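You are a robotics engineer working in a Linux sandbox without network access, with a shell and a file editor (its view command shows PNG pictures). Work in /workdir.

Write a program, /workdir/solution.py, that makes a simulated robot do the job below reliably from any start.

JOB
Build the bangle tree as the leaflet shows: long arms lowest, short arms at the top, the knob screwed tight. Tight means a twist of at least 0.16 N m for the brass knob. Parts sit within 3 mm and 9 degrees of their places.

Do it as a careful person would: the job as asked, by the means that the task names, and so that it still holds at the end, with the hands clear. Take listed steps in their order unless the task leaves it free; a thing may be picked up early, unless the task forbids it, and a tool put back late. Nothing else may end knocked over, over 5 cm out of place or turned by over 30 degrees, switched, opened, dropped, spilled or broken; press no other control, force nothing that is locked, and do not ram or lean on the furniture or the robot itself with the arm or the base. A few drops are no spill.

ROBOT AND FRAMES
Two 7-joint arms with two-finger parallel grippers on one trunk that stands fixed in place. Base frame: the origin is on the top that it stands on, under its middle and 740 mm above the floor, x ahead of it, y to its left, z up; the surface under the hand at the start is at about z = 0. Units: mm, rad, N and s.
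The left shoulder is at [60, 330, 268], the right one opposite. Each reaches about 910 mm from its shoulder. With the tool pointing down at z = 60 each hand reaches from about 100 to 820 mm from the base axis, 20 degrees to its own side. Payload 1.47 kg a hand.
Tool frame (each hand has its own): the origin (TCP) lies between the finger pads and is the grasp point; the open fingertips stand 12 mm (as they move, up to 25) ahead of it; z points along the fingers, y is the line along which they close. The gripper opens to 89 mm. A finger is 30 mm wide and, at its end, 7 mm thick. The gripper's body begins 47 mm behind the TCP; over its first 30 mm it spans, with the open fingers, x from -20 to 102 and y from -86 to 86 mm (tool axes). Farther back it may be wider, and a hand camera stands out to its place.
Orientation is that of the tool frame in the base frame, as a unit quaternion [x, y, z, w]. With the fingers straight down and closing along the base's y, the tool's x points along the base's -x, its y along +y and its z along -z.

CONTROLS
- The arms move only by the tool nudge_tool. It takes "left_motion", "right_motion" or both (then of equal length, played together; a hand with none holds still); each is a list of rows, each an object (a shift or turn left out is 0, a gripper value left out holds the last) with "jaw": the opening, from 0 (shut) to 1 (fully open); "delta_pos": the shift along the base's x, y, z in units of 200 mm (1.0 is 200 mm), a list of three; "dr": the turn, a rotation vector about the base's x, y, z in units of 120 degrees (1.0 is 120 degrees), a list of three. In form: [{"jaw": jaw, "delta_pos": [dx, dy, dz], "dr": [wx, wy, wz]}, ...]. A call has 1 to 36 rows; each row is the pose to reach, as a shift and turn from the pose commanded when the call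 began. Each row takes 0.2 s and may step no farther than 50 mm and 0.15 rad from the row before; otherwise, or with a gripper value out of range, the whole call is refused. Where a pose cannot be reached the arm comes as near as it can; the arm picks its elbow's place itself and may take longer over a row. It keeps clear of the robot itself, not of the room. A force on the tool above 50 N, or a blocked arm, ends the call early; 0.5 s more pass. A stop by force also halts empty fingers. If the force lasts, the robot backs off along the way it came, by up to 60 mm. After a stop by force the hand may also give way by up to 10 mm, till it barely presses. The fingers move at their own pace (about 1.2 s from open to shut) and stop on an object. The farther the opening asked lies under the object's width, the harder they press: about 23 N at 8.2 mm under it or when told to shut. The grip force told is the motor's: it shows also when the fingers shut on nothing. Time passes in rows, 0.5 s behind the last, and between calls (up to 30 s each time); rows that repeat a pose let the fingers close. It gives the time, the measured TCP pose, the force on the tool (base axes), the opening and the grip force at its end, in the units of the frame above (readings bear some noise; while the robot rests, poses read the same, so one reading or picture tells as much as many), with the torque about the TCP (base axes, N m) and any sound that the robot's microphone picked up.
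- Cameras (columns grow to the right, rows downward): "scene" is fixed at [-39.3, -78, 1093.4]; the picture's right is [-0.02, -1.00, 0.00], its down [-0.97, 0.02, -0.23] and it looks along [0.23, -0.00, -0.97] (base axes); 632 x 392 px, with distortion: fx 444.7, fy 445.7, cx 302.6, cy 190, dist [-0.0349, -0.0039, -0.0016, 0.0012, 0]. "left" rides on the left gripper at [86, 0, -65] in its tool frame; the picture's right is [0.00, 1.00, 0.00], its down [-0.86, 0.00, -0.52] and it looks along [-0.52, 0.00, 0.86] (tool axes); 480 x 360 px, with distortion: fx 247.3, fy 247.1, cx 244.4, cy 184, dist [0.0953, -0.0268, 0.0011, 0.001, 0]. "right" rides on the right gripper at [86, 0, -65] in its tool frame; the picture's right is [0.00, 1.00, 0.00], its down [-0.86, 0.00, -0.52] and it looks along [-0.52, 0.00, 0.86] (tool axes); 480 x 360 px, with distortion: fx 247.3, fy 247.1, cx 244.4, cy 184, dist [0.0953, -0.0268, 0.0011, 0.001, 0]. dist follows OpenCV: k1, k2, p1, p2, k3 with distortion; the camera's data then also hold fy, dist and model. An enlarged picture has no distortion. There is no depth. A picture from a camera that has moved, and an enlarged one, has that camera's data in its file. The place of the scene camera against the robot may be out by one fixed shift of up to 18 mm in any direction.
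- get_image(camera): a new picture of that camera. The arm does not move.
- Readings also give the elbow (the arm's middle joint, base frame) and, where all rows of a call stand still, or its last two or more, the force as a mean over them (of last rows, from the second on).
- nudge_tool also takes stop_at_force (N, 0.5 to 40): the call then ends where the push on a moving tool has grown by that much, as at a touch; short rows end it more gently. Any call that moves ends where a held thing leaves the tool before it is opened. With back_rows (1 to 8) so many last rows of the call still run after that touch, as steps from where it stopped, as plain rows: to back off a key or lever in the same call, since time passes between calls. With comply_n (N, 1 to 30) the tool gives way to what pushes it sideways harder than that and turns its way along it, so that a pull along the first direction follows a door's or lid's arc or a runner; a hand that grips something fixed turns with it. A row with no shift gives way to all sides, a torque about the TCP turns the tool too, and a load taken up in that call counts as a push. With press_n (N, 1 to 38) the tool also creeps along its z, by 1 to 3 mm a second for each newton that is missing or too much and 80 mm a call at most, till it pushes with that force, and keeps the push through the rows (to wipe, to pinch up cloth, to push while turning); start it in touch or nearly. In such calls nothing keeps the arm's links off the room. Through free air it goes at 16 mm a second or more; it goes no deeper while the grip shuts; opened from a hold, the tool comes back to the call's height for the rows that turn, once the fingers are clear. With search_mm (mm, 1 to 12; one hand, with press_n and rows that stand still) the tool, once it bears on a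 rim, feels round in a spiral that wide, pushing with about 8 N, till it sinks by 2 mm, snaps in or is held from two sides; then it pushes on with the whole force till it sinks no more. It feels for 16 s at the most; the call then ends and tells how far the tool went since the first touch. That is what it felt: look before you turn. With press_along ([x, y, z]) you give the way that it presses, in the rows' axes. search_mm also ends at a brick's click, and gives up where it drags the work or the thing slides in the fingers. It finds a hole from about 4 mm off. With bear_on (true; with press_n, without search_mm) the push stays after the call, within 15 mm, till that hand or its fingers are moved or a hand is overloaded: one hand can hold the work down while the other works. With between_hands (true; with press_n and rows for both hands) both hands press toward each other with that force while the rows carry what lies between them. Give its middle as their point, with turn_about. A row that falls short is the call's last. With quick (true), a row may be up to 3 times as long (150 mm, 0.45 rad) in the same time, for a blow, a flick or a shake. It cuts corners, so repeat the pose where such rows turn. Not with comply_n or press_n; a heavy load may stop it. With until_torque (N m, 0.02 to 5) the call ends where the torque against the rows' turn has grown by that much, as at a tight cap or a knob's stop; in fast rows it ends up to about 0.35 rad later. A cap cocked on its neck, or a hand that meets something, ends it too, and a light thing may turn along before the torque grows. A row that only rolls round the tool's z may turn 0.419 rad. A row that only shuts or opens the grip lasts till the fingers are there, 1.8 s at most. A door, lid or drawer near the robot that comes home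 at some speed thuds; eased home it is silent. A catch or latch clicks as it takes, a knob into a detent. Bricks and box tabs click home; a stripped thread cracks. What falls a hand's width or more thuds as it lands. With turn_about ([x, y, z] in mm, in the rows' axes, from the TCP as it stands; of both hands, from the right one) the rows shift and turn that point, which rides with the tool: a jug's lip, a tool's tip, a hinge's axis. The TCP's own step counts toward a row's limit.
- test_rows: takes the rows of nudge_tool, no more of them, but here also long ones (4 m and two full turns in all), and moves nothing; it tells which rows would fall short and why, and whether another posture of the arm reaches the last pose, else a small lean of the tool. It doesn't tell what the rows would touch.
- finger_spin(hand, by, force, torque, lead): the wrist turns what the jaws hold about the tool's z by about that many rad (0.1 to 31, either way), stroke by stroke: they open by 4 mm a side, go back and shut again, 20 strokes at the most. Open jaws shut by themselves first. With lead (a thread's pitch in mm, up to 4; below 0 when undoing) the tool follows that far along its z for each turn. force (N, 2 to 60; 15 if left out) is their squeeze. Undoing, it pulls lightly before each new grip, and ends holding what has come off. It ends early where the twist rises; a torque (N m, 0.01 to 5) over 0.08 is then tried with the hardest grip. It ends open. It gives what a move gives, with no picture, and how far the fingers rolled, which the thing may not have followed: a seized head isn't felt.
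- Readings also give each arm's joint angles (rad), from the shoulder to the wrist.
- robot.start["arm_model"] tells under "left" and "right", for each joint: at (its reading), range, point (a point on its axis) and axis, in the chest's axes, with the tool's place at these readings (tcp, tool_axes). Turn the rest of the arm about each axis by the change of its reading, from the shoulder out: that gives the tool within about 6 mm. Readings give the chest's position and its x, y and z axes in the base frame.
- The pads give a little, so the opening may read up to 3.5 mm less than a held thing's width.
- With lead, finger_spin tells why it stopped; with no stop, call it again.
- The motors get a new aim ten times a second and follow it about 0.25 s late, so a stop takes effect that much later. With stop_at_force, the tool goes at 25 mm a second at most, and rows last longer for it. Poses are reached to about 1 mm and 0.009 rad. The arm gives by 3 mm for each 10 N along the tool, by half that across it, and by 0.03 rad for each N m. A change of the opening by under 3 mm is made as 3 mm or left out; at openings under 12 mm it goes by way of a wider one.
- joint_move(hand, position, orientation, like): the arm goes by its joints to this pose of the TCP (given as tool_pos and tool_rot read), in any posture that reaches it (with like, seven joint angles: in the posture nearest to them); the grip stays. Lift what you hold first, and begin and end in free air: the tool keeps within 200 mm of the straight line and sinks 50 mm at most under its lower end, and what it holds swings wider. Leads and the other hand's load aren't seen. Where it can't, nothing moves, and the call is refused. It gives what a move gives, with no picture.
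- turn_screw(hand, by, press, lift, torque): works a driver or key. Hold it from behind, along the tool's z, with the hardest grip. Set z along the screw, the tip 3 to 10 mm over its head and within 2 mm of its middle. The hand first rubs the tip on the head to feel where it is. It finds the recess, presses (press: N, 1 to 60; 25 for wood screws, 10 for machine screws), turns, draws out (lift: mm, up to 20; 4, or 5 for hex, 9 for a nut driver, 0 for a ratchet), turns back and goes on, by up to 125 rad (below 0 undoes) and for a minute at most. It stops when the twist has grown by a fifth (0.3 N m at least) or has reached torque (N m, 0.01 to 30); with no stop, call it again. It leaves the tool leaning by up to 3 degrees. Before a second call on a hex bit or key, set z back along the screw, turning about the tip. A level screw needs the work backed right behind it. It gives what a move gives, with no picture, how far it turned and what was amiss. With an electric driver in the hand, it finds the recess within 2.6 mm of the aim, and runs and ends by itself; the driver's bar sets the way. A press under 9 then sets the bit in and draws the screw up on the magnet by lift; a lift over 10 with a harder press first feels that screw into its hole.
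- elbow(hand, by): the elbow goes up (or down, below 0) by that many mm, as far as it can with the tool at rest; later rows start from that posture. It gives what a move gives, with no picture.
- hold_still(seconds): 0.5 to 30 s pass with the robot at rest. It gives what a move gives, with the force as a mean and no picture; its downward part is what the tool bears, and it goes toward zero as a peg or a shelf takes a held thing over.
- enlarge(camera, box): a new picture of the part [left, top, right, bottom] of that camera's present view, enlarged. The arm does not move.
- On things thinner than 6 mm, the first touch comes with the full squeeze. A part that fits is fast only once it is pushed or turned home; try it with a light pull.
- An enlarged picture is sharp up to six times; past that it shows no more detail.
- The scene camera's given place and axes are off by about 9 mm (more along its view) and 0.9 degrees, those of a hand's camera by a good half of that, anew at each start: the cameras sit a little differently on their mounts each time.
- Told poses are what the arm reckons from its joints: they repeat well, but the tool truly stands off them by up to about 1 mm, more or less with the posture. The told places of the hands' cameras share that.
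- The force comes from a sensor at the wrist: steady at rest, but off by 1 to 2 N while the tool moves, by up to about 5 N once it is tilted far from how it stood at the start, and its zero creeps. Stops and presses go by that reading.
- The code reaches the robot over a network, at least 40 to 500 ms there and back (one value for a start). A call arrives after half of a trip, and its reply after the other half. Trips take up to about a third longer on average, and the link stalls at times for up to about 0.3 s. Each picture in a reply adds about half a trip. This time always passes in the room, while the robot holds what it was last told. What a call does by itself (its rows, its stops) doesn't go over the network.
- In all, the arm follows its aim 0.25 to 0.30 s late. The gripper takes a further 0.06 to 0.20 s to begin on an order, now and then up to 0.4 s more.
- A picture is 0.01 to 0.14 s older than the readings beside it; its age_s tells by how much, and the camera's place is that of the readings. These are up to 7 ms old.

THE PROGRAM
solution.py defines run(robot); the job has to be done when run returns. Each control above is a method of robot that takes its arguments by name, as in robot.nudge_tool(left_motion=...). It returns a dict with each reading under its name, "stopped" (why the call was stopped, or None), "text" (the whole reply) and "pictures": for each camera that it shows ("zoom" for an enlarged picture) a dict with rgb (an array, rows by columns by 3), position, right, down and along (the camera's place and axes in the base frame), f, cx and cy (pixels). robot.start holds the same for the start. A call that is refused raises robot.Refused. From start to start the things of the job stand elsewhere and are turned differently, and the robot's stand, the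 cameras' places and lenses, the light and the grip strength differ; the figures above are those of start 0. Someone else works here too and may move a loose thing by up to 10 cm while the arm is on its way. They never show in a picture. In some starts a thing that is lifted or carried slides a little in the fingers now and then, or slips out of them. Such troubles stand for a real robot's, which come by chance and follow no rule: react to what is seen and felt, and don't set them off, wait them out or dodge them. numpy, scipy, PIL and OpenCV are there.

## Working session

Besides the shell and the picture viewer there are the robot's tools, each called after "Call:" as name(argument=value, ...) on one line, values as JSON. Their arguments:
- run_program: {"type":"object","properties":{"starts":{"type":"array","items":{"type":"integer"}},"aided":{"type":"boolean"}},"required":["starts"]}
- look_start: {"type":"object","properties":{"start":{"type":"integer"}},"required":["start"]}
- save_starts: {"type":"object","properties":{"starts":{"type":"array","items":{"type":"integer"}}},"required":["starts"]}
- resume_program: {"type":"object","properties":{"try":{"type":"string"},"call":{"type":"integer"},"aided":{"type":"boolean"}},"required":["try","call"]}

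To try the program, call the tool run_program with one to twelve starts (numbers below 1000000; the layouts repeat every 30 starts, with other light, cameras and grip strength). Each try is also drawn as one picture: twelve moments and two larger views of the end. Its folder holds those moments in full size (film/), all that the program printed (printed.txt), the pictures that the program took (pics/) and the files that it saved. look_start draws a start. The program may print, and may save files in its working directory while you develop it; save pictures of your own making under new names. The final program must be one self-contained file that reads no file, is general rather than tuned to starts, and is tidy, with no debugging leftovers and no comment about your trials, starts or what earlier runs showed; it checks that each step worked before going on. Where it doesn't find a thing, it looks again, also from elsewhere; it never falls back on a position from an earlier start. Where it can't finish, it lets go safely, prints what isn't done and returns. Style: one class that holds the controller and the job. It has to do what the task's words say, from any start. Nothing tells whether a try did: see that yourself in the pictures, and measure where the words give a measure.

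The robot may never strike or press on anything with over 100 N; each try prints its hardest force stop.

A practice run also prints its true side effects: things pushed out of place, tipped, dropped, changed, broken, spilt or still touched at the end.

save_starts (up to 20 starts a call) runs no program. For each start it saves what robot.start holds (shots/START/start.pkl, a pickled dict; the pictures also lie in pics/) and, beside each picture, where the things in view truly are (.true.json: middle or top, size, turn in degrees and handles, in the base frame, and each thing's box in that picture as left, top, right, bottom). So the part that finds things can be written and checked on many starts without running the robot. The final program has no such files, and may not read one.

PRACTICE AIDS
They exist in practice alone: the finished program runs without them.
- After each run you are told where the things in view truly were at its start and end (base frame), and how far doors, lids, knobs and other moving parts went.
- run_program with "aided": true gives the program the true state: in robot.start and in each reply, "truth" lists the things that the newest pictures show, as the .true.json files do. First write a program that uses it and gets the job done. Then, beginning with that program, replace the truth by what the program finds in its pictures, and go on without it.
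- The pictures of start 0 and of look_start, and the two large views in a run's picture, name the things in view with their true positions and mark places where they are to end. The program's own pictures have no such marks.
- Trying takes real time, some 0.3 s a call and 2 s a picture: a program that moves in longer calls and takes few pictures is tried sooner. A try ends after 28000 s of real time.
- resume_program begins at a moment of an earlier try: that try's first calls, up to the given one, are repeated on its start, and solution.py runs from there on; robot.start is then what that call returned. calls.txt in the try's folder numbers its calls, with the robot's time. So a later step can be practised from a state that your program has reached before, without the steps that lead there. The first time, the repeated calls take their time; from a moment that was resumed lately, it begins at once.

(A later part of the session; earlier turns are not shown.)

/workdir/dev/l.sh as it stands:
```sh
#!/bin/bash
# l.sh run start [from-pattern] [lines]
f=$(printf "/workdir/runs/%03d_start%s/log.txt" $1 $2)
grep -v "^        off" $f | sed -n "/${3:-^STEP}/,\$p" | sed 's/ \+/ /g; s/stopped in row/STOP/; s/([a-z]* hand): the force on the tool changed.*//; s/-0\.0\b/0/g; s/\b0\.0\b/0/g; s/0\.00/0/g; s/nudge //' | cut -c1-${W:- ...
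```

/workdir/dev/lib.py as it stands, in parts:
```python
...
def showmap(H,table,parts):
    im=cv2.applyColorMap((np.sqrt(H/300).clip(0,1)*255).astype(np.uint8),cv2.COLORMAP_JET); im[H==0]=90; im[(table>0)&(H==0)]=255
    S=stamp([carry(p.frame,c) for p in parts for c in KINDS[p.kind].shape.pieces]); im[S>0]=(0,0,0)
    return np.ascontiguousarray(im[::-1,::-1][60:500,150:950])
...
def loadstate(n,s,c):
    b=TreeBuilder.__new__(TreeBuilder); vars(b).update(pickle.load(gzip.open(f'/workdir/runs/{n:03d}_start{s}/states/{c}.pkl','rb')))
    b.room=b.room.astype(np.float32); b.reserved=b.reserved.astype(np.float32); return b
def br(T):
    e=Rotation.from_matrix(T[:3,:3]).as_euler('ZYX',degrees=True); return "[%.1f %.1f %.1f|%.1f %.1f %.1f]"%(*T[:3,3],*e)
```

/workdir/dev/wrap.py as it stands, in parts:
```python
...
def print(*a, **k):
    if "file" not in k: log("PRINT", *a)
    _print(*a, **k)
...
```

```bash
cd /workdir; cat > dev/t40.py <<'E'
from lib import *
b=loadstate(31,20,1123)
print('foot',br(b.foot.frame))
for p in b.loose: print(p.kind,br(p.frame))
print(len(b.shunned))
cv2.imwrite('/workdir/pics/a.png',cv2.resize(showmap(b.room,b.table,[b.foot]+b.loose),None,fx=1.3,fy=1.3,interpolation=cv2.INTER_NEAREST))
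E
cd dev; python3 t40.py; cd ..; W=260 dev/l.sh 31 20 "^STEP 13" 45; grep -n "survey cpu" -A 22 runs/031_start20/log.txt | cut -c1-150
```

```text
foot [351.9 -464.0 0.0|21.0 0.0 0.0]
knob [276.9 -659.1 0.0|0.0 0.0 0.0]
short arm [266.2 -66.5 0.0|-41.1 0.0 0.0]
short arm [207.2 36.0 0.0|-79.4 0.0 0.0]
short arm [198.1 -52.3 0.0|99.1 0.0 0.0]
short arm [107.8 -53.0 0.0|69.4 0.0 0.0]
pale hub (upside down) [396.4 159.9 0.0|24.3 0.0 0.0]
20
STEP 13 pale hub t 1409.5 call 1123
 t1421.0 r 9 [399.3 -481.6 400.3|-20.1 7.8 -179.7] F [ 0. 0.4 -0.2] M -0 o 56.4 j3 0.4 j7 -0.1 e 564 
 t1423.5 r joint 0 [31.8 -658.4 400.7|-95.0 0.3 -180.0] F [ 0. 0.9 -0.6] M 0.11 o 56.4 j3 0 j7 0 e 554 
PRINT Setback: no way was found to bring a pale hub to its place
 t1425.8 r 1 [31.2 -657.9 401.0|-95.0 0.1 -180.0] F [ 0.6 0.5 -0.3] M 0.05 o 14.0 j3 0 j7 0 e 553 
 t1430.2 r 16 [359.1 -424.4 239.0|-99.7 -30.9 179.7] F [-0.1 1. 0.2] M 0.09 o 14.0 j3 1.0 j7 1.1 e 406 
 fit [174] ['foot'] share 0.82 n 121 (0.26 -0.09 0.16|-0.24 -0.05 2.06) [352.2 -464.0 0.2|23.1 0 -0.2]
 t1433.7 r 3 [358.3 -424.5 259.0|-99.9 -31.4 -179.9] F [ 0.2 1.3 -0.4] M 0.19 o 14.0 j3 1.0 j7 1.1 e 407 
 fit [175, 176] [] share 0.75 n 666 (0.70 -0.16 -0.12|0.03 -0.16 -0.23) [351.9 -463.7 -0.1|20.9 -0.2 0]
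 t1445.9 r 16 [29.1 -673.2 242.5|-100.3 -18.0 -180.0] F [ 0.4 1.4 -0.1] M 0.19 o 14.0 j3 0.1 j7 0 e 526 
STEP 13 pale hub t 1447.0 call 1144
 t1456.1 r 9 [29.3 -673.2 400.4|-100.5 -17.9 179.9] F [ 0.2 1.3 -0.1] M 0.17 o 14.0 j3 0.1 j7 0 e 527 
 t1457.4 r joint 0 [30.7 -659.2 400.2|-95.0 -0.2 -180.0] F [0.7 0.8 0. ] M 0.10 o 14.0 j3 0 j7 0 e 553 
PRINT Setback: no way was found to bring a pale hub to its place
 t1458.3 r 1 [30.8 -659.1 400.7|-95.0 0 180.0] F [0.5 0.7 0.1] M 0.08 o 14.0 j3 0 j7 0 e 553 
 t1462.7 r 16 [359.1 -424.2 239.3|-99.8 -31.0 179.9] F [0.4 1. 0.2] M 0.11 o 14.0 j3 1.1 j7 1.1 e 406 
 fit [178] ['foot'] share 0.88 n 132 (-0.20 -0.09 0.15|-0.20 -0.02 0.05) [351.7 -463.9 0.2|20.9 0 -0.2]
 t1466.1 r 3 [358.6 -424.4 259.6|-99.8 -31.0 179.9] F [ 0.4 1.1 -0.3] M 0.17 o 14.0 j3 1.0 j7 1.1 e 409 
 fit [179, 180] [] share 0.71 n 626 (0.57 -0.28 -0.12|0.02 -0.14 -0.03) [351.5 -463.7 -0.1|20.9 -0.1 0]
 t1476.9 r 16 [27.3 -674.1 243.0|-100.3 -18.1 -180.0] F [0.4 0.9 0.4] M 0.11 o 14.0 j3 0.1 j7 0 e 526 
STEP 13 pale hub t 1478.1 call 1165
 t1487.6 r 9 [28.2 -674.2 399.8|-100.2 -18.2 180.0] F [-0.1 0.7 0. ] M 0.07 o 14.0 j3 0.1 j7 0 e 527 
 t1488.9 r joint 0 [30.5 -658.8 400.2|-94.9 -0.1 179.9] F [0.1 0.2 0. ] M 0.01 o 14.0 j3 0 j7 0 e 553 
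PRINT Setback: no way was found to bring a pale hub to its place
 t1489.8 r 1 [30.6 -658.9 400.3|-94.9 -0.1 179.9] F [0.1 0.3 0.2] M 0.03 o 14.0 j3 0 j7 0 e 553 
 t1494.2 r 16 [358.7 -424.1 239.8|-100.0 -31.1 -179.9] F [0.4 1.5 0.3] M 0.18 o 14.0 j3 1.1 j7 1.1 e 405 
 fit [182] ['foot'] share 0.90 n 136 (0.33 -0.46 0.08|-0.25 -0.01 1.53) [352.0 -464.1 0.1|22.4 0 -0.3]
 t1497.7 r 3 [358.9 -424.9 259.4|-100.0 -30.8 179.9] F [ 0. 1.1 -0.1] M 0.14 o 14.0 j3 1.0 j7 1.1 e 410 
 fit [183, 184] [] share 0.73 n 638 (0.12 -0.08 -0.11|0.03 -0.14 0.46) [352.1 -463.9 -0.1|20.9 -0.1 0]
 t1509.1 r 16 [27.1 -673.6 242.5|-100.1 -18.1 179.9] F [ 0.4 1.1 -0.2] M 0.17 o 14.0 j3 0.1 j7 0 e 526 
STEP 13 pale hub t 1510.3 call 1186
 t1521.2 r 9 [27.8 -673.2 400.1|-100.3 -18.1 179.9] F [ 0.2 0.9 -0.1] M 0.12 o 14.0 j3 0.1 j7 0 e 527 
 t1522.5 r joint 0 [30.4 -658.8 400.6|-95.0 -0.1 180.0] F [ 0.7 0.5 -0.2] M 0.07 o 14.0 j3 0 j7 0 e 553 
PRINT Setback: no way was found to bring a pale hub to its place
 t1523.4 r 1 [30.4 -658.8 400.4|-95.0 0 179.9] F [ 0.4 0.4 -0.6] M 0.04 o 14.0 j3 0 j7 0 e 554 
 t1527.8 r 16 [359.6 -424.1 239.7|-100.0 -30.9 -179.9] F [0.1 1. 0.2] M 0.11 o 14.0 j3 1.0 j7 1.1 e 406 
 fit [186] ['foot'] share 0.84 n 124 (-0.28 0.19 0.02|-0.20 -0.02 3.58) [351.8 -463.9 0|24.5 0 -0.2]
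 t1531.3 r 3 [358.5 -424.6 260.1|-99.9 -30.8 180.0] F [0.2 1.3 0.1] M 0.15 o 14.0 j3 1.0 j7 1.1 e 410 
 fit [187, 188] [] share 0.72 n 634 (0.15 0.60 -0.13|0.04 -0.13 0.40) [351.7 -463.9 -0.1|20.9 -0.1 0]
 t1542.3 r 16 [27.2 -673.3 241.8|-100.0 -18.2 -179.9] F [ 0.6 1. -0.1] M 0.13 o 14.0 j3 0.1 j7 0 e 525 
STEP 13 pale hub t 1543.4 call 1207
 t1554.3 r 9 [28.4 -673.2 400.0|-100.0 -18.1 -180.0] F [-0.2 1.2 -0.1] M 0.16 o 14.0 j3 0.1 j7 0 e 527 
 t1555.6 r joint 0 [30.1 -658.7 400.3|-95.2 -0.4 180.0] F [1.2 1.3 0. ] M 0.13 o 14.0 j3 0 j7 0 e 553 
PRINT Setback: no way was found to bring a pale hub to its place
 t1556.5 r 1 [30.4 -658.3 400.4|-95.3 0.1 180.0] F [ 0.5 0.8 -0.2] M 0.10 o 14.0 j3 0 j7 0 e 554 
24:survey cpu 59 {'left': array([-1.3 , -5.19, -5.36,  0.2 ,  0.23, -0.53]), 'right': array([ 1.94, -4.63,  7.43, -0.06, -0.  , -0.05])}
25-   foot [277.6 -358.5 0.0|-18.8 0.0 0.0] 1.34
26-   dish [422.4 -598.7 0.0|0.0 0.0 0.0] 1.26
27-   spool [455.8 -384.7 0.0|0.0 0.0 0.0] 2.15
28-   spool [267.6 -513.7 0.0|-0.0 0.0 0.0] 1.60
29-   pale hub [308.6 -738.6 0.0|5.2 0.0 0.0] 0.54
30-   pale hub [62.3 -607.7 0.0|20.9 0.0 0.0] 0.47
31-   dark hub [171.2 -572.4 0.0|18.3 0.0 0.0] 0.60
32-   knob [278.5 -658.2 0.0|-0.0 0.0 0.0] 0.74
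33-   long arm [343.3 -96.2 0.0|80.4 0.0 0.0] 2.17
34-   long arm [426.9 -172.0 0.0|5.7 0.0 0.0] 2.06
35-   long arm [369.8 -222.6 0.0|0.4 0.0 0.0] 2.01
36-   long arm [475.0 -100.9 0.0|3.3 0.0 0.0] 1.87
37-   medium arm [384.3 -15.1 0.0|-2.7 0.0 0.0] 2.25
38-   medium arm [347.2 80.2 0.0|6.4 0.0 0.0] 1.85
39-   medium arm [229.3 -206.0 0.0|32.9 0.0 0.0] 1.48
40-   medium arm [189.2 -147.6 0.0|-2.3 0.0 0.0] 1.06
41-   short arm [266.2 -66.5 0.0|-41.1 0.0 0.0] 1.61
42-   short arm [207.2 36.0 0.0|-79.4 0.0 0.0] 1.52
43-   short arm [198.1 -52.3 0.0|99.1 0.0 0.0] 1.44
44-   short arm [107.8 -53.0 0.0|69.4 0.0 0.0] 1.31
45-STEP 0 - t 128.2 call 71
46-  site [357.6 -458.5 0.0|21.6 0.0 0.0] from [277.6 -358.5 0.0|-18.8 0.0 0.0]
```

View /workdir/pics/a.png

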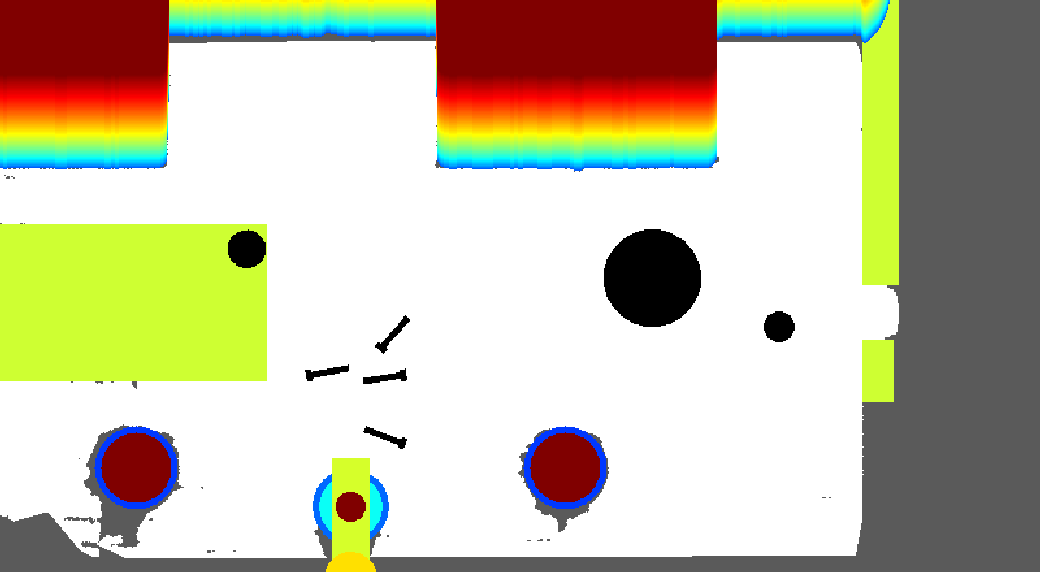

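```bash
cd /workdir; W=210 dev/l.sh 31 20 "^STEP 1 pale" 130 | grep -v "lie " | sed -n 1,100p
```

```text
STEP 1 pale hub t 370.5 call 251
 plan pale hub right fit cost 1.6 take [63.6 -620.8 28.2|-84.1 40.0 180.0] give [353.2 -476.9 84.2|-84.5 40.0 180.0]
 t373.0 r 1 [390.5 -495.3 193.9|-40.2 8.1 -179.9] F [-0.2 0.9 0.6] M 0.10 o 72.0 j3 0.4 j7 0.1 e 565 
 t376.7 r 14 [64.3 -621.3 83.1|-84.1 39.9 -180.0] F [-0.3 -0.3 0.1] M -0.06 o 72.0 j3 0 j7 0 e 541 
 fit [37] ['pale hub'] share 0.92 n 494 (-0.71 -2.16 1.46|-0.07 0.02 -0.12) [63.4 -607.5 1.0|20.8 0 -0.1]
 fit [37] ['pale hub'] share 0.92 n 494 (0.36 0.64 -0.54|-0.08 0.02 -0.12) [63.4 -607.5 1.0|20.8 0 -0.1]
 fit [37] ['pale hub'] share 0.92 n 494 (-0.39 -0.85 0.46|-0.07 0.02 -0.12) [63.4 -607.5 1.0|20.8 0 -0.1]
 t380.3 r 3 [64.6 -620.6 62.9|-84.2 39.8 -179.9] F [-0.2 0. 0.2] M -0.01 o 72.0 j3 0 j7 0 e 536 
 t382.6 r 7 [64.9 -620.6 28.2|-84.4 40.1 179.7] F [-0.3 -0.2 0.1] M -0.04 o 72.0 j3 0 j7 0 e 523 
 t384.6 r 1 [65.0 -620.8 28.4|-84.4 40.1 179.7] F [-0.5 -0.4 0.7] M -0.03 o 58.0 j3 0 j7 0 e 523 
 t387.3 r 17 [203.6 -600.8 126.3|-84.4 40.3 -180.0] F [ 0.1 -0.1 -0.2] M -0.05 o 9.9 j3 0.1 j7 0.2 e 548 STOP 9 (right hand): the held thing left the tool
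PRINT Setback: the right hand didn't get there: STOP 9 (right hand): the held thing left the tool; the commanded pose is now the measured one
 t390.0 r 9 [203.5 -601.0 270.2|-84.4 40.3 -180.0] F [-0.5 -0.2 -0.4] M -0.07 o 0 j3 0 j7 0.2 e 561 
 t391.3 r 1 [203.5 -601.0 270.1|-84.4 40.3 -180.0] F [-0.5 -0.4 0.1] M -0.06 o 14.0 j3 0 j7 0.2 e 561 
 t395.2 r 14 [359.0 -424.3 238.1|-99.8 -31.1 179.6] F [-0.6 0.7 0.4] M 0.03 o 14.0 j3 0.9 j7 1.3 e 470 
 fit [38] ['foot'] share 0.93 n 166 (-0.41 -1.34 0.31|-0.25 -0.07 -1.44) [352.1 -463.9 0.3|19.1 -0.1 -0.2]
 t398.5 r 3 [359.5 -424.0 259.6|-99.8 -31.1 179.9] F [-0.3 0.6 0.4] M 0.03 o 14.0 j3 0.9 j7 1.3 e 470 
 fit [39, 40] ['foot'] share 0.90 n 197 (0.08 -0.88 0.06|-0.17 -0.04 1.14) [352.0 -463.5 0.1|20.2 0 -0.2]
 t404.8 r 10 [223.0 -566.0 239.5|-120.2 -30.8 179.9] F [-0.2 1. 0.3] M 0.06 o 14.0 j3 0.7 j7 1.2 e 469 
 t411.3 r 10 [241.6 -586.4 239.4|-160.0 -30.9 -180.0] F [-0.4 0.6 0.5] M -0.06 o 14.0 j3 1.0 j7 1.8 e 511 
 t418.2 r 18 [225.9 -638.9 358.7|-59.9 -18.1 -179.9] F [0.1 0.4 0.4] M 0.01 o 14.0 j3 0 j7 -0.1 e 526 
 t423.2 r 9 [60.4 -670.8 360.0|-59.9 -10.1 179.9] F [0.7 0.5 0.3] M -0.01 o 14.0 j3 -0.3 j7 -0.4 e 535 
 t429.1 r 13 [143.5 -635.4 104.6|-60.0 8.1 180.0] F [0. 0.1 0.2] M -0.01 o 14.0 j3 -0.2 j7 -0.2 e 565 
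 identify 45 pale hub [130.5 -613.4 0|25.1 0 0] -> None
 t435.4 r 18 [160.0 -697.3 379.5|-135.2 -25.2 -179.7] F [-0.1 0.4 0.5] M -0.01 o 14.0 j3 0.3 j7 1.2 e 550 
 t442.7 r 19 [367.7 -588.3 380.3|-30.1 -24.9 -179.9] F [0.3 0.5 0.3] M -0.02 o 14.0 j3 0 j7 -0.2 e 541 
 t448.1 r 11 [460.2 -330.2 380.2|0.1 -25.0 179.7] F [ 0.6 -0.1 0.4] M -0.09 o 14.0 j3 0.3 j7 -0.2 e 534 
 t453.2 r 11 [371.8 -112.4 329.8|-15.1 0 -180.0] F [0. 0.4 0.5] M 0.02 o 14.0 j3 0.8 j7 0.5 e 542 
 t457.7 r 6 [371.5 -112.7 330.4|-24.9 0 -179.9] F [0.2 0.3 0.3] M -0.01 o 14.0 j3 0.8 j7 0.7 e 540 
 t464.9 r 19 [372.2 -112.9 330.1|84.9 0 179.9] F [ 0.3 0.3 -0.2] M -0.03 o 14.0 j3 0.5 j7 -1.1 e 556 
 t470.9 r 15 [231.2 -36.0 379.4|10.1 -24.9 179.9] F [0.4 0.1 0. ] M -0.04 o 14.0 j3 0.7 j7 0.3 e 417 
 t474.7 r 3 [230.5 -35.9 400.5|10.1 -24.8 179.9] F [0.5 0.3 0.2] M -0.07 o 14.0 j3 0.7 j7 0.3 e 426 
 t478.4 r joint 0 [33.3 -658.8 400.4|-95.1 0.1 -179.9] F [0.3 0.5 0.2] M 0.05 o 14.0 j3 0 j7 0 e 553 
 t482.9 l 18 [454.5 398.4 380.6|9.9 -24.7 179.9] F [-0.8 0. 0.4] M 0.06 o 13.5 j3 0.5 j7 -0.4 e 518 
 t488.8 l 12 [440.8 152.6 380.3|-44.9 -25.1 -179.9] F [-0.6 -0.3 0. ] M 0.02 o 13.5 j3 0.6 j7 -0.9 e 526 
STEP 1 - t 489.9 call 342
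 site [352.0 -463.5 0|20.2 0 0] from [352.0 -463.5 0|20.2 0 0]
STEP 1 pale hub t 489.9 call 342
 t497.2 l 3 [441.2 152.2 400.2|-44.9 -25.1 -180.0] F [-0.8 -0.4 0.1] M 0.02 o 13.5 j3 0.6 j7 -0.9 e 528 
 t500.2 l joint 0 [33.1 658.7 400.0|94.8 -0.2 179.8] F [-0.6 -0.2 -0.1] M 0.01 o 13.5 j3 0 j7 0 e 553 
 plan pale hub right fit cost 4.0 take [319.9 -730.5 28.2|35.2 40.0 180.0] give [362.1 -471.9 84.2|-39.8 40.0 180.0]
 t502.9 r 1 [31.6 -658.4 401.1|-95.1 0.1 -179.9] F [ 0. 0.1 -0.1] M -0.01 o 72.0 j3 0 j7 0 e 553 
 t508.8 r 25 [318.7 -729.5 83.4|35.0 39.9 179.9] F [-0.9 0.7 0.7] M 0.10 o 72.0 j3 0.4 j7 -0.7 e 518 
 fit [55] ['pale hub'] share 0.91 n 487 (2.77 1.46 1.95|-0.07 0.02 -0) [309.2 -739.4 1.4|5.2 0 -0.1]
 fit [55] ['pale hub'] share 0.91 n 487 (0.14 0.20 -0.05|-0.07 0.02 -0) [309.2 -739.4 1.4|5.2 0 -0.1]
 fit [55] ['pale hub'] share 0.91 n 487 (1.38 0.92 0.95|-0.07 0.02 -0) [309.2 -739.4 1.4|5.2 0 -0.1]
 t512.4 r 3 [319.3 -731.5 63.3|35.0 39.9 179.8] F [-0.6 0.6 0.3] M 0.04 o 72.0 j3 0.4 j7 -0.7 e 510 
 t514.8 r 8 [320.0 -731.7 28.6|35.0 39.9 179.8] F [-0.7 0.4 0.4] M 0.08 o 72.0 j3 0.4 j7 -0.6 e 494 
 t516.9 r 1 [319.8 -731.9 28.6|35.1 40.3 179.9] F [-0.8 0.7 0.5] M 0.08 o 57.7 j3 0.4 j7 -0.6 e 494 
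 t521.4 r 18 [362.5 -471.9 237.0|-39.2 40.5 -179.7] F [-0.6 -0.3 -0.2] M 0.03 o 57.7 j3 0.4 j7 0.2 e 551 
 t523.2 r 4 [397.2 -429.0 236.5|-39.8 40.6 -179.8] F [-1.2 0.2 -0.3] M 0.11 o 57.7 j3 0.5 j7 0.3 e 547 
 fit [56] ['pale hub'] share 0.87 n 161 (0.77 -0.59 -0.29|0.94 -2.18 1.63) [385.9 -421.7 209.1|-68.3 -2.0 0.8]
 t526.5 r 5 [326.4 -514.0 237.1|-39.9 40.5 -180.0] F [-0.8 0.2 -0.3] M 0.08 o 57.7 j3 0.4 j7 0.1 e 553 
 fit [57] ['pale hub'] share 0.88 n 164 (0.17 0.10 -0.21|0.30 -0.36 0.03) [317.0 -506.6 209.5|-68.3 -2.3 1.1]
 fit [56, 57] ['foot'] share 0.83 n 341 (-0.49 0.22 0.28|-0 -0.01 0.52) [351.4 -463.4 0.3|20.8 0 0]
 t529.8 r 4 [362.8 -471.8 233.3|-40.5 42.6 -179.8] F [-0.9 -0.1 -0.6] M 0.03 o 57.7 j3 0.4 j7 0.2 e 548 
 t530.8 r 1 [362.7 -471.5 228.6|-40.6 43.1 -179.7] F [-0.4 -0.3 -0.4] M -0 o 57.7 j3 0.5 j7 0.2 e 546 
 t535.8 r 21 [362.5 -471.4 203.5|-40.6 43.1 -179.7] F [-1.1 0.2 -0.4] M 0.07 o 57.7 j3 0.5 j7 0.2 e 544 
 t541.1 r 22 [362.4 -471.4 94.1|-40.6 43.1 -179.7] F [-1.1 0.1 -0.5] M 0.07 o 57.7 j3 0.4 j7 0.2 e 520 
 t544.8 r 17 [362.5 -471.8 84.0|-40.6 43.1 -179.7] F [-1.1 -0.2 0.6] M 0.02 o 57.7 j3 0.4 j7 0.2 e 517 STOP 15 
 t546.1 r 1 [362.4 -471.8 83.9|-40.6 43.1 -179.7] F [-0.7 -0.2 -0.1] M 0.01 o 67.1 j3 0.4 j7 0.2 e 517 
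 t547.5 r 3 [362.3 -472.1 114.2|-40.6 43.1 -179.7] F [-1.2 -0.2 -0.6] M 0.01 o 67.1 j3 0.4 j7 0.2 e 526 
 t550.8 r 11 [390.3 -495.7 213.3|-40.3 8.3 -179.9] F [-0.4 0.3 0.2] M 0.07 o 67.1 j3 0.4 j7 0.1 e 564 
 fit [58] ['foot'] share 0.84 n 401 (-0.07 -0.33 0.27|-0.05 -0.01 -0) [352.0 -463.8 0.3|20.2 0 0]
 fit [58] ['pale hub'] share 0.79 n 376 (-0.82 -0.41 -0.54|-0.05 0.21 0.79) [351.3 -463.2 55.5|-69.0 0.2 0]
STEP 2 long arm t 552.0 call 386
 plan long arm right fit cost 1.6 take [476.5 -100.8 29.9|3.3 12.0 180.0] give [375.1 -524.0 89.9|-69.0 12.0 180.0]
 t554.6 r 1 [390.6 -496.2 213.6|-40.3 8.2 -179.8] F [-0.2 0.5 0.3] M 0.06 o 22.1 j3 0.4 j7 0.1 e 564 
 t559.2 r 19 [475.7 -100.8 84.3|3.4 11.9 -180.0] F [-0.3 0.2 0.3] M 0.05 o 22.1 j3 0.8 j7 0.6 e 510 
 fit [59] ['long arm'] share 0.94 n 272 (0.81 0.05 0.92|-0.04 -0.03 0.44) [473.8 -99.3 0.4|3.8 0 0]
 fit [59] ['long arm'] share 0.92 n 266 (-0.48 0.21 0.04|-0.02 -0.01 0.43) [475.5 -99.2 1.5|3.8 0 0]
 fit [59] ['long arm'] share 0.93 n 271 (0.02 0.43 -0.06|-0.04 -0.04 0.44) [473.8 -99.3 0.4|3.8 0 0]
 t562.3 r 3 [475.1 -99.6 64.1|3.5 12.1 180.0] F [-0.3 0.8 0. ] M 0.04 o 22.1 j3 0.8 j7 0.7 e 503 
 t564.6 r 7 [475.2 -99.0 29.6|4.0 12.1 179.9] F [-0.1 0.9 -0.2] M 0 o 22.1 j3 0.7 j7 0.7 e 488 
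 fit [59, 60] ['long arm'] share 0.92 n 467 (0.38 -0.04 0.62|0.02 -0.57 0) [474.1 -99.3 1.0|3.8 -0.6 0]
 t567.8 r 1 [474.9 -98.9 29.7|3.9 12.1 179.9] F [-0.1 1. 0. ] M 0 o 8.1 j3 0.7 j7 0.7 e 489 
 t573.2 r 21 [376.2 -523.3 239.0|-68.9 12.6 -179.9] F [-0.3 0.4 0.1] M 0.06 o 8.1 j3 0.4 j7 0.5 e 565 
 fit [61] [] share 0.93 n 548 (-0.02 0.13 0.05|-0.33 -0.09 0) [351.9 -463.7 0.1|20.2 -0.1 -0.3]
 t576.5 r 5 [376.1 -523.0 128.6|-68.7 12.4 180.0] F [0.1 0.6 0.1] M 0.07 o 8.1 j3 0.4 j7 0.5 e 563 
 t578.3 r 4 [426.4 -503.2 128.6|-69.2 12.4 -180.0] F [-0.1 0.3 0.2] M 0.03 o 8.1 j3 0.4 j7 0.6 e 558 
 fit [62] ['long arm'] share 0.72 n 85 (-0 -0.90 -0|-0.01 0 0.02) [424.9 -502.9 100.3|-69.3 -0.2 0]
 t581.7 r 5 [323.2 -543.6 128.7|-69.2 12.9 179.9] F [-0.4 0.1 -0.1] M 0.02 o 8.1 j3 0.3 j7 0.4 e 565 
 fit [63] ['long arm'] share 0.74 n 87 (-0 -0.03 -0|-0.01 -0.01 0.01) [322.1 -542.8 100.0|-69.2 0.3 -0.2]
 votes 62 [2. 2.]
 votes 63 [2. 2.]
 fit [62, 63] ['pale hub'] share 0.90 n 776 (-1.09 -0.38 0.40|-0.01 -0.01 0.16) [351.3 -462.9 56.4|-68.8 0 0]
 t584.8 r 4 [375.2 -521.9 125.0|-68.8 12.7 179.9] F [-0.2 0.2 -0.1] M 0.02 o 8.1 j3 0.3 j7 0.5 e 563 
 t586.2 r 3 [375.5 -522.4 111.9|-68.8 12.7 179.9] F [0. 0.3 0.1] M 0.03 o 8.1 j3 0.3 j7 0.5 e 562 
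 t590.5 r 17 [375.5 -522.3 92.3|-68.8 12.7 179.9] F [-0.1 0.1 0.2] M 0.03 o 8.1 j3 0.3 j7 0.5 e 559 
 votes 64 [2. 2.]
 fit [65] [] share 0.94 n 183 (-0.20 0.25 0.12|-0.06 -0.07 -0.27) [351.7 -463.7 0.1|20.0 -0.1 -0.1]
 t595.2 r 5 [375.8 -523.6 89.0|-69.0 12.7 179.9] F [-0.5 0.8 3. ] M -0.09 o 8.1 j3 0.3 j7 0.5 e 559 
 t596.5 r 1 [375.6 -523.3 87.8|-69.0 12.7 179.9] F [0.1 0.7 0.2] M 0.08 o 16.9 j3 0.3 j7 0.5 e 559 
 t597.9 r 3 [375.6 -523.5 117.8|-69.0 12.7 179.9] F [-0.5 0.6 0.4] M 0.10 o 16.9 j3 0.3 j7 0.5 e 562 
 t601.8 r 14 [402.3 -464.3 215.3|0 8.2 -179.8] F [-0.3 0.3 -0.2] M 0.05 o 16.9 j3 0.5 j7 -0.4 e 564 
 fit [66] ['foot'] share 0.77 n 361 (0.03 -0.34 0.24|-0.04 -0 -0.03) [352.1 -464.1 0.2|20.2 0 0]
 fit [66] ['pale hub'] share 0.81 n 291 (-0.39 -0.70 -0.17|-0.41 0.69 0.29) [351.3 -464.0 55.8|-68.7 0.7 -0.4]
 fit [66] ['long arm'] share 0.97 n 221 (-1.13 -0.74 -0.71|-0.68 0.69 0.79) [374.5 -522.0 58.1|-68.2 2.7 -0.7]
STEP 3 long arm t 602.9 call 435
 plan long arm right fit cost 1.6 take [343.6 -94.7 29.9|80.4 12.0 180.0] give [412.2 -440.7 89.9|21.3 12.0 180.0]
```

```bash
cd /workdir; cat dev/src/d_find.py
```

```text
# ------------------------------------------------------------------ finding things

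def round_kind(model, colour, count, rings, period, width, floor):
    return Record(shape=model, colour=colour, count=count, rings=rings, period=period, width=width, floor=floor,
                  length=0, side=0, askew=False)


def arm_kind(length, colour):
    return altered(round_kind(arm_shape(length), colour, 4, None, 360, 8.0, 3.0), length=length)


# rings: the radii and the height of circles to look for; period: the turn after which it looks the same, 0 for any;
# width and floor: how wide it is for the fingers, and how far these stay above the table.
PARTS = {
    "foot": round_kind(foot_shape(), "white", 1, ((74.7,), 15.6), 0, 8.9, 150.0),
    "dish": round_kind(dish_shape(), "white", 1, ((56.0,), 13.0), 0, 32.0, 15.0),
    "spool": round_kind(spool_shape(), "white", 2, ((24.0, 7.0), 32.0), 0, 48.0, 2.5),
    "pale hub": round_kind(hub_shape(0), "wood", 2, ((29.0,), 11.0), 90, 58.0, 2.5),
    "dark hub": round_kind(hub_shape(45), "dark", 1, ((29.0,), 11.0), 90, 58.0, 2.5),
    "knob": round_kind(knob_shape(), "brass", 1, ((23.0,), 3.9), 0, 29.5, 6.5),
    "long arm": arm_kind(103, "green"),
    "medium arm": arm_kind(84, "pink"),
    "short arm": arm_kind(65, "blue"),
}


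def fallen_kinds():
    """The ways in which a dropped part may lie, each a kind of its own. Askew is any way that no model fits."""
    def fallen(kind, turn, middle, **changes):
        about = PARTS[kind]
        model = arm_shape(about.length, foot=0.3) if about.length else about.shape
        return altered(about, shape=lying(model, turn, middle), floor=2.0, **changes)

    yield "spool (on its side)", fallen("spool", pose(pitch=90), 16, rings=None, period=180)
    yield "knob (on its side)", fallen("knob", pose(pitch=115.3), 2, rings=None, period=360, width=46.0)
    yield "knob (upside down)", fallen("knob", pose(pitch=167.5), 2, rings=None, period=360, width=46.0)
    for kind in ("pale hub", "dark hub"):
        yield f"{kind} (upside down)", fallen(kind, pose(pitch=180), 11)
    for kind in ("spool", "dark hub", "knob"):
        width = 2 * PARTS[kind].shape.corners[:, 0].max()
        yield f"{kind} (askew)", altered(PARTS[kind], width=width + 6, floor=2.0, askew=True)
    for kind in ("long arm", "medium arm", "short arm"):
        length = PARTS[kind].length
        for word, side in (("left", -1), ("right", 1)):
            turn = pose(pitch=np.degrees(4 / (length - 7)), roll=90 * side)
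            yield f"{kind} (on its {word} side)", fallen(kind, turn, 9, width=18.0, side=side)
        yield f"{kind} (upside down)", fallen(kind, pose(pitch=-np.degrees(10.6 / (length - 5)), roll=180), 9)
        lump = shape([], [box((-length / 2, length / 2), (-9, 9), (0, 22))])
        yield f"{kind} (askew)", altered(PARTS[kind], shape=lump, width=22.0, floor=2.0, askew=True)


KINDS = {**PARTS, **dict(fallen_kinds())}
ON_TABLE = (20, 20, 3, 0.01, 0.01, 0.3)


def upright(kind):
    return kind.split(" (")[0]


def tints(view):
    """Per pixel log(red / green), log(blue / green) and log(green), each less that of the table top."""
    if "tints" not in view.fields:
        logs = np.log(cv2.GaussianBlur(view.rgb.astype(np.float32), (0, 0), 0.8) + 4)
        result = np.dstack([logs[..., 0] - logs[..., 1], logs[..., 2] - logs[..., 1], logs[..., 1]])
        places = np.argwhere(np.ones(result.shape[:2], bool))[::7]
        pixels, wood = result[places[:, 0], places[:, 1]], np.array([0.22, -0.32, 0])
        near = np.where(on_plane(view, places[:, ::-1], 0)[:, 0] < 500, 1, 0.02)
        for width in (0.09, 0.07, 0.05, 0.04, 0.04):
            weights = near * np.exp(-0.5 * (norm(pixels[:, :2] - wood[:2], axis=1) / width) ** 2) + 1e-12
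            wood = weights @ pixels / weights.sum()
        view.fields["tints"] = result - wood.astype(np.float32)
    return view.fields["tints"]


def colour_mask(view, colour):
    red, blue, light = np.moveaxis(tints(view), 2, 0)
    return {"green": (red < -0.22) & (blue < -0.2 - 1.1 * red) & (blue > -0.15),
            "blue": (red < -0.28) & (blue > 0.4),
            "pink": (red > -0.06) & (red < 0.22) & (blue > 0.17) & (light > -0.55),
            "white": (red < -0.08) & (red > -0.4) & (blue > 0.15) & (light > -0.3),
            "brass": (blue < -0.15) & (red > -0.2),
            "dark": (blue > 0.05) & (red > -0.15) & (light < -0.2),
            "wood": np.hypot(red, blue) < 0.15}[colour]


def outline(view, kind, frame):
    """The pixels that a part covers."""
    mask = np.zeros(view.rgb.shape[:2], np.uint8)
    for corners in KINDS[kind].shape.pieces:
        pixels = project(view, carry(frame, corners))[0].clip(-2000, 2000)
        cv2.fillConvexPoly(mask, cv2.convexHull(np.round(pixels * 8).astype(np.int32)), 1, shift=3)
    return mask > 0


def ring_guesses(view, radii, height):
    """Places where circles of these radii show at that height."""
    scale, eye = 1.5, view.frame[:3, 3]
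    rows, columns = view.rgb.shape[:2]
    span = on_plane(view, list(product((0, columns), (0, rows))), height)[:, :2].clip(eye[:2] - 550, eye[:2] + 550)
    xs, ys = (np.arange(low, high, scale) for low, high in zip(span.min(0), span.max(0)))
    grid = np.dstack([*np.meshgrid(xs, ys), np.full((len(ys), len(xs)), height)])
    pixels = project(view, grid)[0].astype(np.float32)
    flat = cv2.remap(view.rgb, pixels, None, cv2.INTER_LINEAR, borderMode=cv2.BORDER_REPLICATE)
    field, grain = edge_field(Record(rgb=flat, fields={}), 1.0)
    field = field[..., :2] / (field[..., 2:] + 4 * grain)
    half = int(radii[0] / scale) + 3
    x, y = np.meshgrid(*[np.arange(-half, half + 1) * scale] * 2)
    kernel = sum(np.exp(-0.5 * ((np.hypot(x, y) - radius) / 1.2) ** 2) / radius for radius in radii)
    angle = 2 * np.arctan2(y, x)
    scores = sum(cv2.filter2D(field[..., i], -1, kernel * part / kernel.sum(), borderType=cv2.BORDER_CONSTANT)
                 for i, part in enumerate((np.cos(angle), np.sin(angle))))
    peaks = (scores == cv2.dilate(scores, np.ones((21, 21)))) & (scores > 0.25)
    return [pose((*place[:2], 0)) for place in grid[peaks][np.argsort(-scores[peaks])[:8]]]


def blob_guesses(view, kind, without=False):
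    """The middle and the long axis of each patch that has the colour and about the size of such a part."""
    about = PARTS[kind]
    footprint = np.ptp(about.shape.corners[:, :2], axis=0).prod()
    mask = (colour_mask(view, about.colour) > without).astype(np.uint8)
    labels = cv2.connectedComponents(mask)[1]
    guesses = []
    for label in np.flatnonzero(np.bincount(labels.ravel())[1:] > 25) + 1:
        points = on_plane(view, np.argwhere(labels == label)[:, ::-1], 12)
        if 0.3 < len(points) * (project(view, points.mean(0))[1] / view.f) ** 2 / footprint < 2.5:
            middle, sides, angle = cv2.minAreaRect(points[:, :2].astype(np.float32))
            guesses.append(pose((*middle, 0), angle + 90 * (sides[1] > sides[0])))
    return guesses


def looks_right(view, kind, frame, wood):
    """Whether the part's colour is there with that share of wood around it; a spool's bore is dark, a hub's back plain."""
    def light(radius, height):
        return lookup(tints(view)[..., 2], project(view, carry(frame, ring(radius, height, 48)))[0][None])

    inside = outline(view, kind, frame)
    if inside.sum() < 40 or colour_mask(view, KINDS[kind].colour)[inside].mean() < 0.3:
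        return False
    around = (cv2.dilate(inside.astype(np.uint8), np.ones((15, 15))) > 0) & ~inside
    if (colour_mask(view, "wood") & (tints(view)[..., 2] > -0.7))[around].mean() < wood:
        return False
    if "hub (" in kind:
        return np.ptp(np.percentile(light(15, 22), (15, 85))) < 0.25
    return kind != "spool" or np.median(light(3, 32)) < np.median(light(16, 32)) - 0.15


def end_votes(view, kind, frame, slack, blockers):
    """For each end of an arm: 2 if it shows within `slack` mm of its place, -1 if it doesn't, 0 if that is hidden."""
    model, hues, votes = KINDS[kind].shape, tints(view)[..., :2], np.zeros(2)
    body = hues[outline(view, kind, frame) & (view.rgb.max(2) > 50)]
    for end, sign in enumerate((-1, 1)):
        chosen = (np.abs(model.tangents[:, 1]) > 0.9) & (sign * model.points[:, 0] > KINDS[kind].length / 2 - 4)
        edge = altered(model, points=model.points[chosen], tangents=model.tangents[chosen])
        points, normals = visible_edges(view, edge, frame, blockers)
        if len(points) > 1 and len(body):
            pixels, depth = project(view, points)
            reach = slack * view.f / depth.mean()
            offsets, weights = edge_offsets(view, points, normals, reach / 2)
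            inward = project(view, carry(frame, 9 * UP))[0] - pixels.mean(0)
            inside = lookup(hues, (pixels + 1.3 * reach * inward / norm(inward))[None])[0]
            sharp = np.mean((weights > 0.6 * np.exp(-2 * (offsets / reach) ** 2)) & (np.abs(offsets) < reach)) >= 0.5
            votes[end] = 2 if sharp and np.median(norm(inside - np.median(body, 0), axis=1)) < 0.3 else -1
    return votes


def recognise(view, kind, guesses, reach):
    """The fit of a part that stands on the table near one of these poses, or None if it isn't plainly there."""
    model = KINDS[kind].shape
    frame, score = search(view, model, guesses, reach)
    if score < 0.45:
        return None
    result = fit([view], model, frame, ON_TABLE, width=2.5)
    share = result.count / max(len(visible_edges(view, model, result.frame, whole=True)[0]), 1)
    result.merit = score * share
    return result if share > 0.45 and looks_right(view, kind, result.frame, 0.15 if share > 0.8 else 0.4) else None


def spot(view, kinds):
    """The parts of these kinds that a picture shows standing on the table."""
    found = []
    for kind in kinds:
        about = KINDS[kind]
        turns = [flip + turn for flip in (0, 180) for turn in range(-12, 13, 3)]
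        turns = turns if about.length else range(0, about.period or 1, 9)
        reach = 12 if about.period else 3
        for guess in ring_guesses(view, *about.rings) if about.rings else blob_guesses(view, kind):
            inside = outline(view, kind, guess)
            if inside.sum() >= 40 and colour_mask(view, about.colour)[inside].mean() > 0.15:
                seen = recognise(view, kind, [guess @ pose(yaw=turn) for turn in turns], reach)
                found += [Record(kind=kind, frame=levelled(seen.frame), merit=seen.merit)] if seen else []
    return found


def overlap(view, kind, frame):
    """How well a part's outline agrees with the patch of its colour, from 0 to 1."""
    inside = outline(view, kind, frame)
    distances = cv2.distanceTransform((~inside).astype(np.uint8), cv2.DIST_L2, 3)
    patch = colour_mask(view, KINDS[kind].colour) & (distances < 14 * view.f / project(view, frame[:3, 3])[1])
    return (inside & patch).sum() / max((inside | patch).sum(), 1)


def identify(view, kind, guess):
    """How a part lies that a close picture shows at about that pose, or None if there is no such part."""
    options = []
    for lie, about in KINDS.items():
        if upright(lie) == kind and not about.askew:
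            turns = [flip + turn for flip in (0, 180) for turn in range(-21, 22, 3)]
            turns = turns if about.length else range(0, about.period or 1, 6)
            frame, _ = search(view, about.shape, [guess @ pose(yaw=turn) for turn in turns], 24)
            seen = recognise(view, lie, [frame @ pose(yaw=turn) for turn in (-2, 0, 2)], 3)
            if seen:
                merit = seen.share * overlap(view, lie, seen.frame) / (1 + (seen.frame[2, 3] / 5) ** 2)
                options.append(Record(kind=lie, frame=levelled(seen.frame), merit=merit))
    if not options and f"{kind} (askew)" in KINDS:
        patches = [patch for patch in blob_guesses(view, kind) if gap(patch, guess)[0] < 25]
        options = [Record(kind=f"{kind} (askew)", frame=guess, merit=0) for _ in patches]
    return max(options, key=lambda seen: seen.merit, default=None)


def levelled(frame):
    return pose((*frame[:2, 3], 0), heading(frame[:, 0]))


def merge(sightings):
    """One part for each cluster of sightings; of each kind the most convincing ones, as many as there are."""
    parts = []
    for seen in sorted(sightings, key=lambda seen: -seen.merit):
        same = [part for part in parts if norm(part.frame[:2, 3] - seen.frame[:2, 3]) < 25]
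        if not same:
            parts.append(Record(**vars(seen)))
        elif same[0].kind == seen.kind:
            same[0].merit += 0.3 * seen.merit
    parts.sort(key=lambda part: -part.merit)
    return [part for kind in KINDS for part in [part for part in parts if part.kind == kind][:KINDS[kind].count]]


def adjoint(frame):
    """Turns a small motion in the axes of `frame` into the same motion in the axes that it is given in."""
    turn = frame[:3, :3]
    return np.block([[turn, np.cross(frame[:3, 3], turn.T).T], [np.zeros((3, 3)), turn]])


def calibrate(views, parts):
    """For each hand the correction of its camera's told pose that makes the views agree on the parts."""
    hands = sorted({view.hand for view in views})
    spreads = np.r_[[8, 8, 8, 0.015, 0.015, 0.015] * len(hands), [0.3, 0.3, 0.3, 6e-4, 6e-4, 6e-4] * len(views),
                    [30, 30, 0.2, 0.002, 0.002, 0.5] * len(parts)]
    slot = np.eye(len(spreads)).reshape(-1, 6, len(spreads))
    slopes, errors = [], []
    for (i, view), (j, part) in product(enumerate(views, len(hands)), enumerate(parts, len(hands) + len(views))):
        seen = recognise(view, part.kind, [part.frame], 14)
        if seen:
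            root = np.linalg.cholesky(seen.information + 1e-9 * np.eye(6)).T
            slopes.append(root @ (slot[j] - adjoint(inv(seen.frame) @ view.frame) @ (slot[hands.index(view.hand)] + slot[i])))
            errors.append(root @ to_vector(inv(part.frame) @ seen.frame))
    slopes, errors = np.reshape(slopes, (-1, 6, len(spreads))), np.reshape(errors, (-1, 6))
    weights = np.ones(len(errors))
    for _ in range(8):
        weighted = slopes * weights[:, None, None]
        change = np.linalg.solve(np.tensordot(weighted, slopes, ((0, 1), (0, 1))) + np.diag(spreads ** -2.0),
                                 np.tensordot(errors, weighted))
        weights = 1 / (1 + ((slopes @ change - errors) ** 2).sum(1) / 6)
    return dict(zip(hands, map(from_vector, change.reshape(-1, 6))))
```

```bash
cd /workdir; W=200 dev/l.sh 31 20 "^STEP 7 dark" 200 | grep -v "lie " | grep -v "foot'\]" | grep -E "STEP|plan|fit \[|identify|PRINT|STOP" | head -60; cat dev/v.py
```

```text
STEP 7 dark hub t 806.2 call 623
 plan dark hub right fit cost 2.1 take [165.3 -584.8 28.2|-116.1 40.0 -180.0] give [364.4 -459.2 138.2|20.2 40.0 180.0]
 fit [95] ['dark hub'] share 0.28 n 152 (-0.58 -0.12 0.84|0.02 -0.04 -5.75) [171.1 -570.3 0.3|19.1 0 0]
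 fit [95] ['dark hub'] share 0.22 n 121 (-0.04 0.02 -0.06|0.02 0.05 -2.26) [169.6 -572.0 1.4|40.6 0.1 0]
 fit [95] ['dark hub'] share 0.29 n 158 (-1.04 -0.27 -0.29|0.02 -0.05 0.12) [171.4 -570.1 0.2|19.0 0 0]
PRINT Setback: the dark hub isn't where it was
 fit [97, 98] [] share 0.70 n 1075 (-0.24 0.18 0.07|-0.09 -0.04 0.36) [351.9 -463.6 0.1|21.0 0 -0.1]
 identify 100 dark hub [170.6 -572.6 0|18.9 0 0] -> ('dark hub', '[170.2 -571.7 0|18.8 0 0]', '0.31')
STEP 7 - t 842.6 call 654
STEP 7 dark hub t 842.6 call 654
 plan dark hub right fit cost 2.4 take [159.2 -579.0 28.2|-146.2 40.0 180.0] give [364.9 -465.6 138.2|-9.0 40.0 180.0]
 fit [101] ['dark hub'] share 0.16 n 81 (-2.48 -0.80 1.04|-0.01 0 -0.23) [167.3 -574.9 0.5|24.6 0 0]
 fit [101] ['dark hub'] share 0.13 n 65 (0.39 -0.21 -0.76|-0.02 0.02 -2.22) [172.6 -569.2 0.7|28.6 0 0]
 fit [101] ['dark hub'] share 0.14 n 70 (2.10 -0.03 -0.95|0.02 -0.01 0.12) [176.7 -564.8 -0.5|30.9 0 0]
PRINT Setback: the dark hub isn't where it was
 fit [103, 104] [] share 0.68 n 1024 (-0.27 0.34 0.06|-0.06 -0.04 0.20) [351.8 -463.6 0.1|21.0 0 -0.1]
 identify 106 dark hub [267.8 -789.1 0|169.8 0 0] -> None
 identify 107 dark hub [169.0 -566.5 0|126.2 0 0] -> ('dark hub', '[170.2 -572.7 0|-161.1 0 0]', '0.38')
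STEP 7 - t 890.1 call 690
STEP 7 dark hub t 890.1 call 690
 plan dark hub right fit cost 2.6 take [157.7 -577.0 28.2|-161.1 40.0 180.0] give [363.9 -469.0 138.2|-24.0 40.0 180.0]
 fit [108] ['dark hub'] share 0.26 n 135 (0.78 0.25 0.38|-0.02 0.03 -1.47) [173.6 -569.7 -0.1|-162.6 0 0]
 fit [108] ['dark hub'] share 0.34 n 174 (-1.07 -0.33 -0.56|0.01 -0.08 0.40) [171.6 -571.0 0.9|-160.7 -0.1 0]
 fit [108] ['dark hub'] share 0.17 n 90 (1.14 -1.25 0.23|-0.03 -0.03 -1.28) [172.1 -569.6 0.7|-120.4 0 0]
PRINT Setback: the dark hub isn't where it was
 fit [110, 111] [] share 0.69 n 1038 (-0.16 0.21 0.06|-0.12 -0.06 -0.23) [352.1 -463.6 0.1|21.0 -0.1 -0.1]
 identify 113 dark hub [267.2 -788.7 0|170.1 0 0] -> None
 identify 114 dark hub [168.5 -565.8 0|130.5 0 0] -> ('dark hub', '[170.2 -572.9 0|-161.2 0 0]', '0.39')
STEP 7 - t 940.0 call 726
STEP 7 dark hub t 940.0 call 726
 plan dark hub right fit cost 3.1 take [177.5 -583.8 28.2|-56.2 40.0 180.0] give [350.0 -476.6 138.2|-99.0 40.0 180.0]
 fit [115] ['dark hub'] share 0.85 n 459 (-0.43 2.37 1.45|0.06 -0.02 -0.13) [169.9 -572.0 0.9|-161.3 0 0.1]
 fit [115] ['dark hub'] share 0.85 n 459 (0.18 -0.48 -0.55|0.06 -0.02 -0.13) [169.9 -572.0 1.0|-161.3 0 0.1]
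 fit [115] ['dark hub'] share 0.85 n 459 (0.40 0.15 0.45|0.06 -0.02 -0.13) [169.9 -572.0 1.0|-161.3 0 0.1]
 t952.8 r 8 [177.5 -584.2 58.7|-56.3 39.9 179.9] F [-0.6 -0.2 0.4] M -0 o 72.0 j3 0 j7 -0.1 e 538 STOP 4 
PRINT Setback: the fingers met something at the dark hub
 fit [117, 118] [] share 0.68 n 1038 (-0.11 0.16 0.08|-0.10 -0.04 -0.56) [352.1 -463.7 0.1|21.0 0 -0.1]
STEP 7 dark hub t 975.8 call 756
 plan dark hub right fit cost 3.6 take [165.6 -583.2 28.2|-116.6 40.0 -180.0] give [356.8 -476.0 138.2|-69.0 40.0 180.0]
 fit [120] ['dark hub'] share 0.31 n 168 (-2.15 -1.20 0.89|0 -0.03 -0.09) [172.4 -568.7 0.4|18.3 0 0]
 fit [120] ['dark hub'] share 0.33 n 175 (-0.04 0.56 -0.48|-0.02 0.04 0.07) [171.3 -569.9 1.0|18.4 0 0]
 fit [120] ['dark hub'] share 0.29 n 155 (-1.19 -0.21 1.01|-0.04 0.06 0.40) [170.5 -570.8 1.5|18.8 0.1 0]
PRINT Setback: the dark hub isn't where it was
 fit [122, 123] [] share 0.70 n 1056 (-0.23 -0.35 0.07|-0.13 -0.05 0.09) [352.1 -463.5 0.1|21.1 0 -0.1]
 identify 125 dark hub [171.6 -571.4 0|18.6 0 0] -> ('dark hub', '[171.1 -570.4 0|18.4 0 0]', '0.31')
STEP 7 - t 1016.5 call 787
STEP 7 dark hub t 1016.5 call 787
 plan dark hub right fit cost 3.4 take [162.3 -580.3 28.2|-131.6 40.0 -180.0] give [350.7 -450.4 138.2|96.1 40.0 180.0]
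 fit [126] ['dark hub'] share 0.09 n 50 (0.28 -0.40 0.32|0.02 -0 0.19) [169.0 -575.2 -0.2|24.6 0 0]
 fit [126] ['dark hub'] share 0.10 n 53 (1.08 -0.18 -0.33|0.01 0 0.68) [172.5 -572.9 1.2|79.1 0 0]
 fit [126] ['dark hub'] share 0.09 n 51 (1.09 -0.39 -0.48|-0 -0.01 0.31) [165.8 -561.3 0|78.7 0 0]
PRINT Setback: the dark hub isn't where it was
 fit [128, 129] [] share 0.67 n 1009 (0.11 0.31 0.06|-0.08 -0.06 -0.26) [352.0 -463.5 0.1|21.0 -0.1 -0.1]
 identify 131 dark hub [269.4 -789.3 0|170.2 0 0] -> None
 identify 132 dark hub [170.8 -565.5 0|126.8 0 0] -> ('dark hub', '[171.3 -571.6 0|-161.6 0 0]', '0.38')
STEP 7 - t 1062.5 call 823
STEP 7 dark hub t 1062.5 call 823
 plan dark hub right fit cost 4.2 take [158.1 -572.4 28.2|-176.6 40.0 -180.0] give [362.3 -471.8 138.2|-39.0 40.0 180.0]
 fit [133] ['dark hub'] share 0.58 n 313 (2.04 -0.28 1.24|0.04 -0.05 -0.16) [172.8 -570.0 0.7|-161.8 0 0]
 fit [133] ['dark hub'] share 0.58 n 312 (-0.96 0.19 -0.76|0.04 -0.05 -0.16) [172.8 -570.0 0.7|-161.8 -0.1 0]
import sys,cv2,glob,os,numpy as np
run=glob.glob(f'/workdir/runs/{int(sys.argv[1]):03d}_start'+(sys.argv[2]))[0]
import pickle
ims=[]; K=None
for a in sys.argv[3:]:
    raw=a.endswith('r'); n=int(a.rstrip('r')); im=None if raw or not os.path.exists(f"{run}/v{n:03d}.jpg") else cv2.imread(f'{run}/v{n:03d}.jpg')
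    if im is None:
        K=K or {k['number']:k for k in pickle.load(open(run+'/views.pkl','rb'))}; im=np.ascontiguousarray(K[n]['rgb'][:,:,::-1])
    cv2.putText(im,a,(4,16),0,0.6,(0,255,255),2); ims.append(im)
cols=3 if len(ims)>4 or len(ims)==3 else 2
cols=min(cols,len(ims))
while len(ims)%cols: ims.append(ims[0]*0)
cv2.imwrite('/workdir/pics/a.png',np.vstack([np.hstack(ims[i:i+cols]) for i in range(0,len(ims),cols)]))
```

```bash
cd /workdir; python3 dev/v.py 31 20 44r 45r 95 101 115 133
```

```text
(no output)
```

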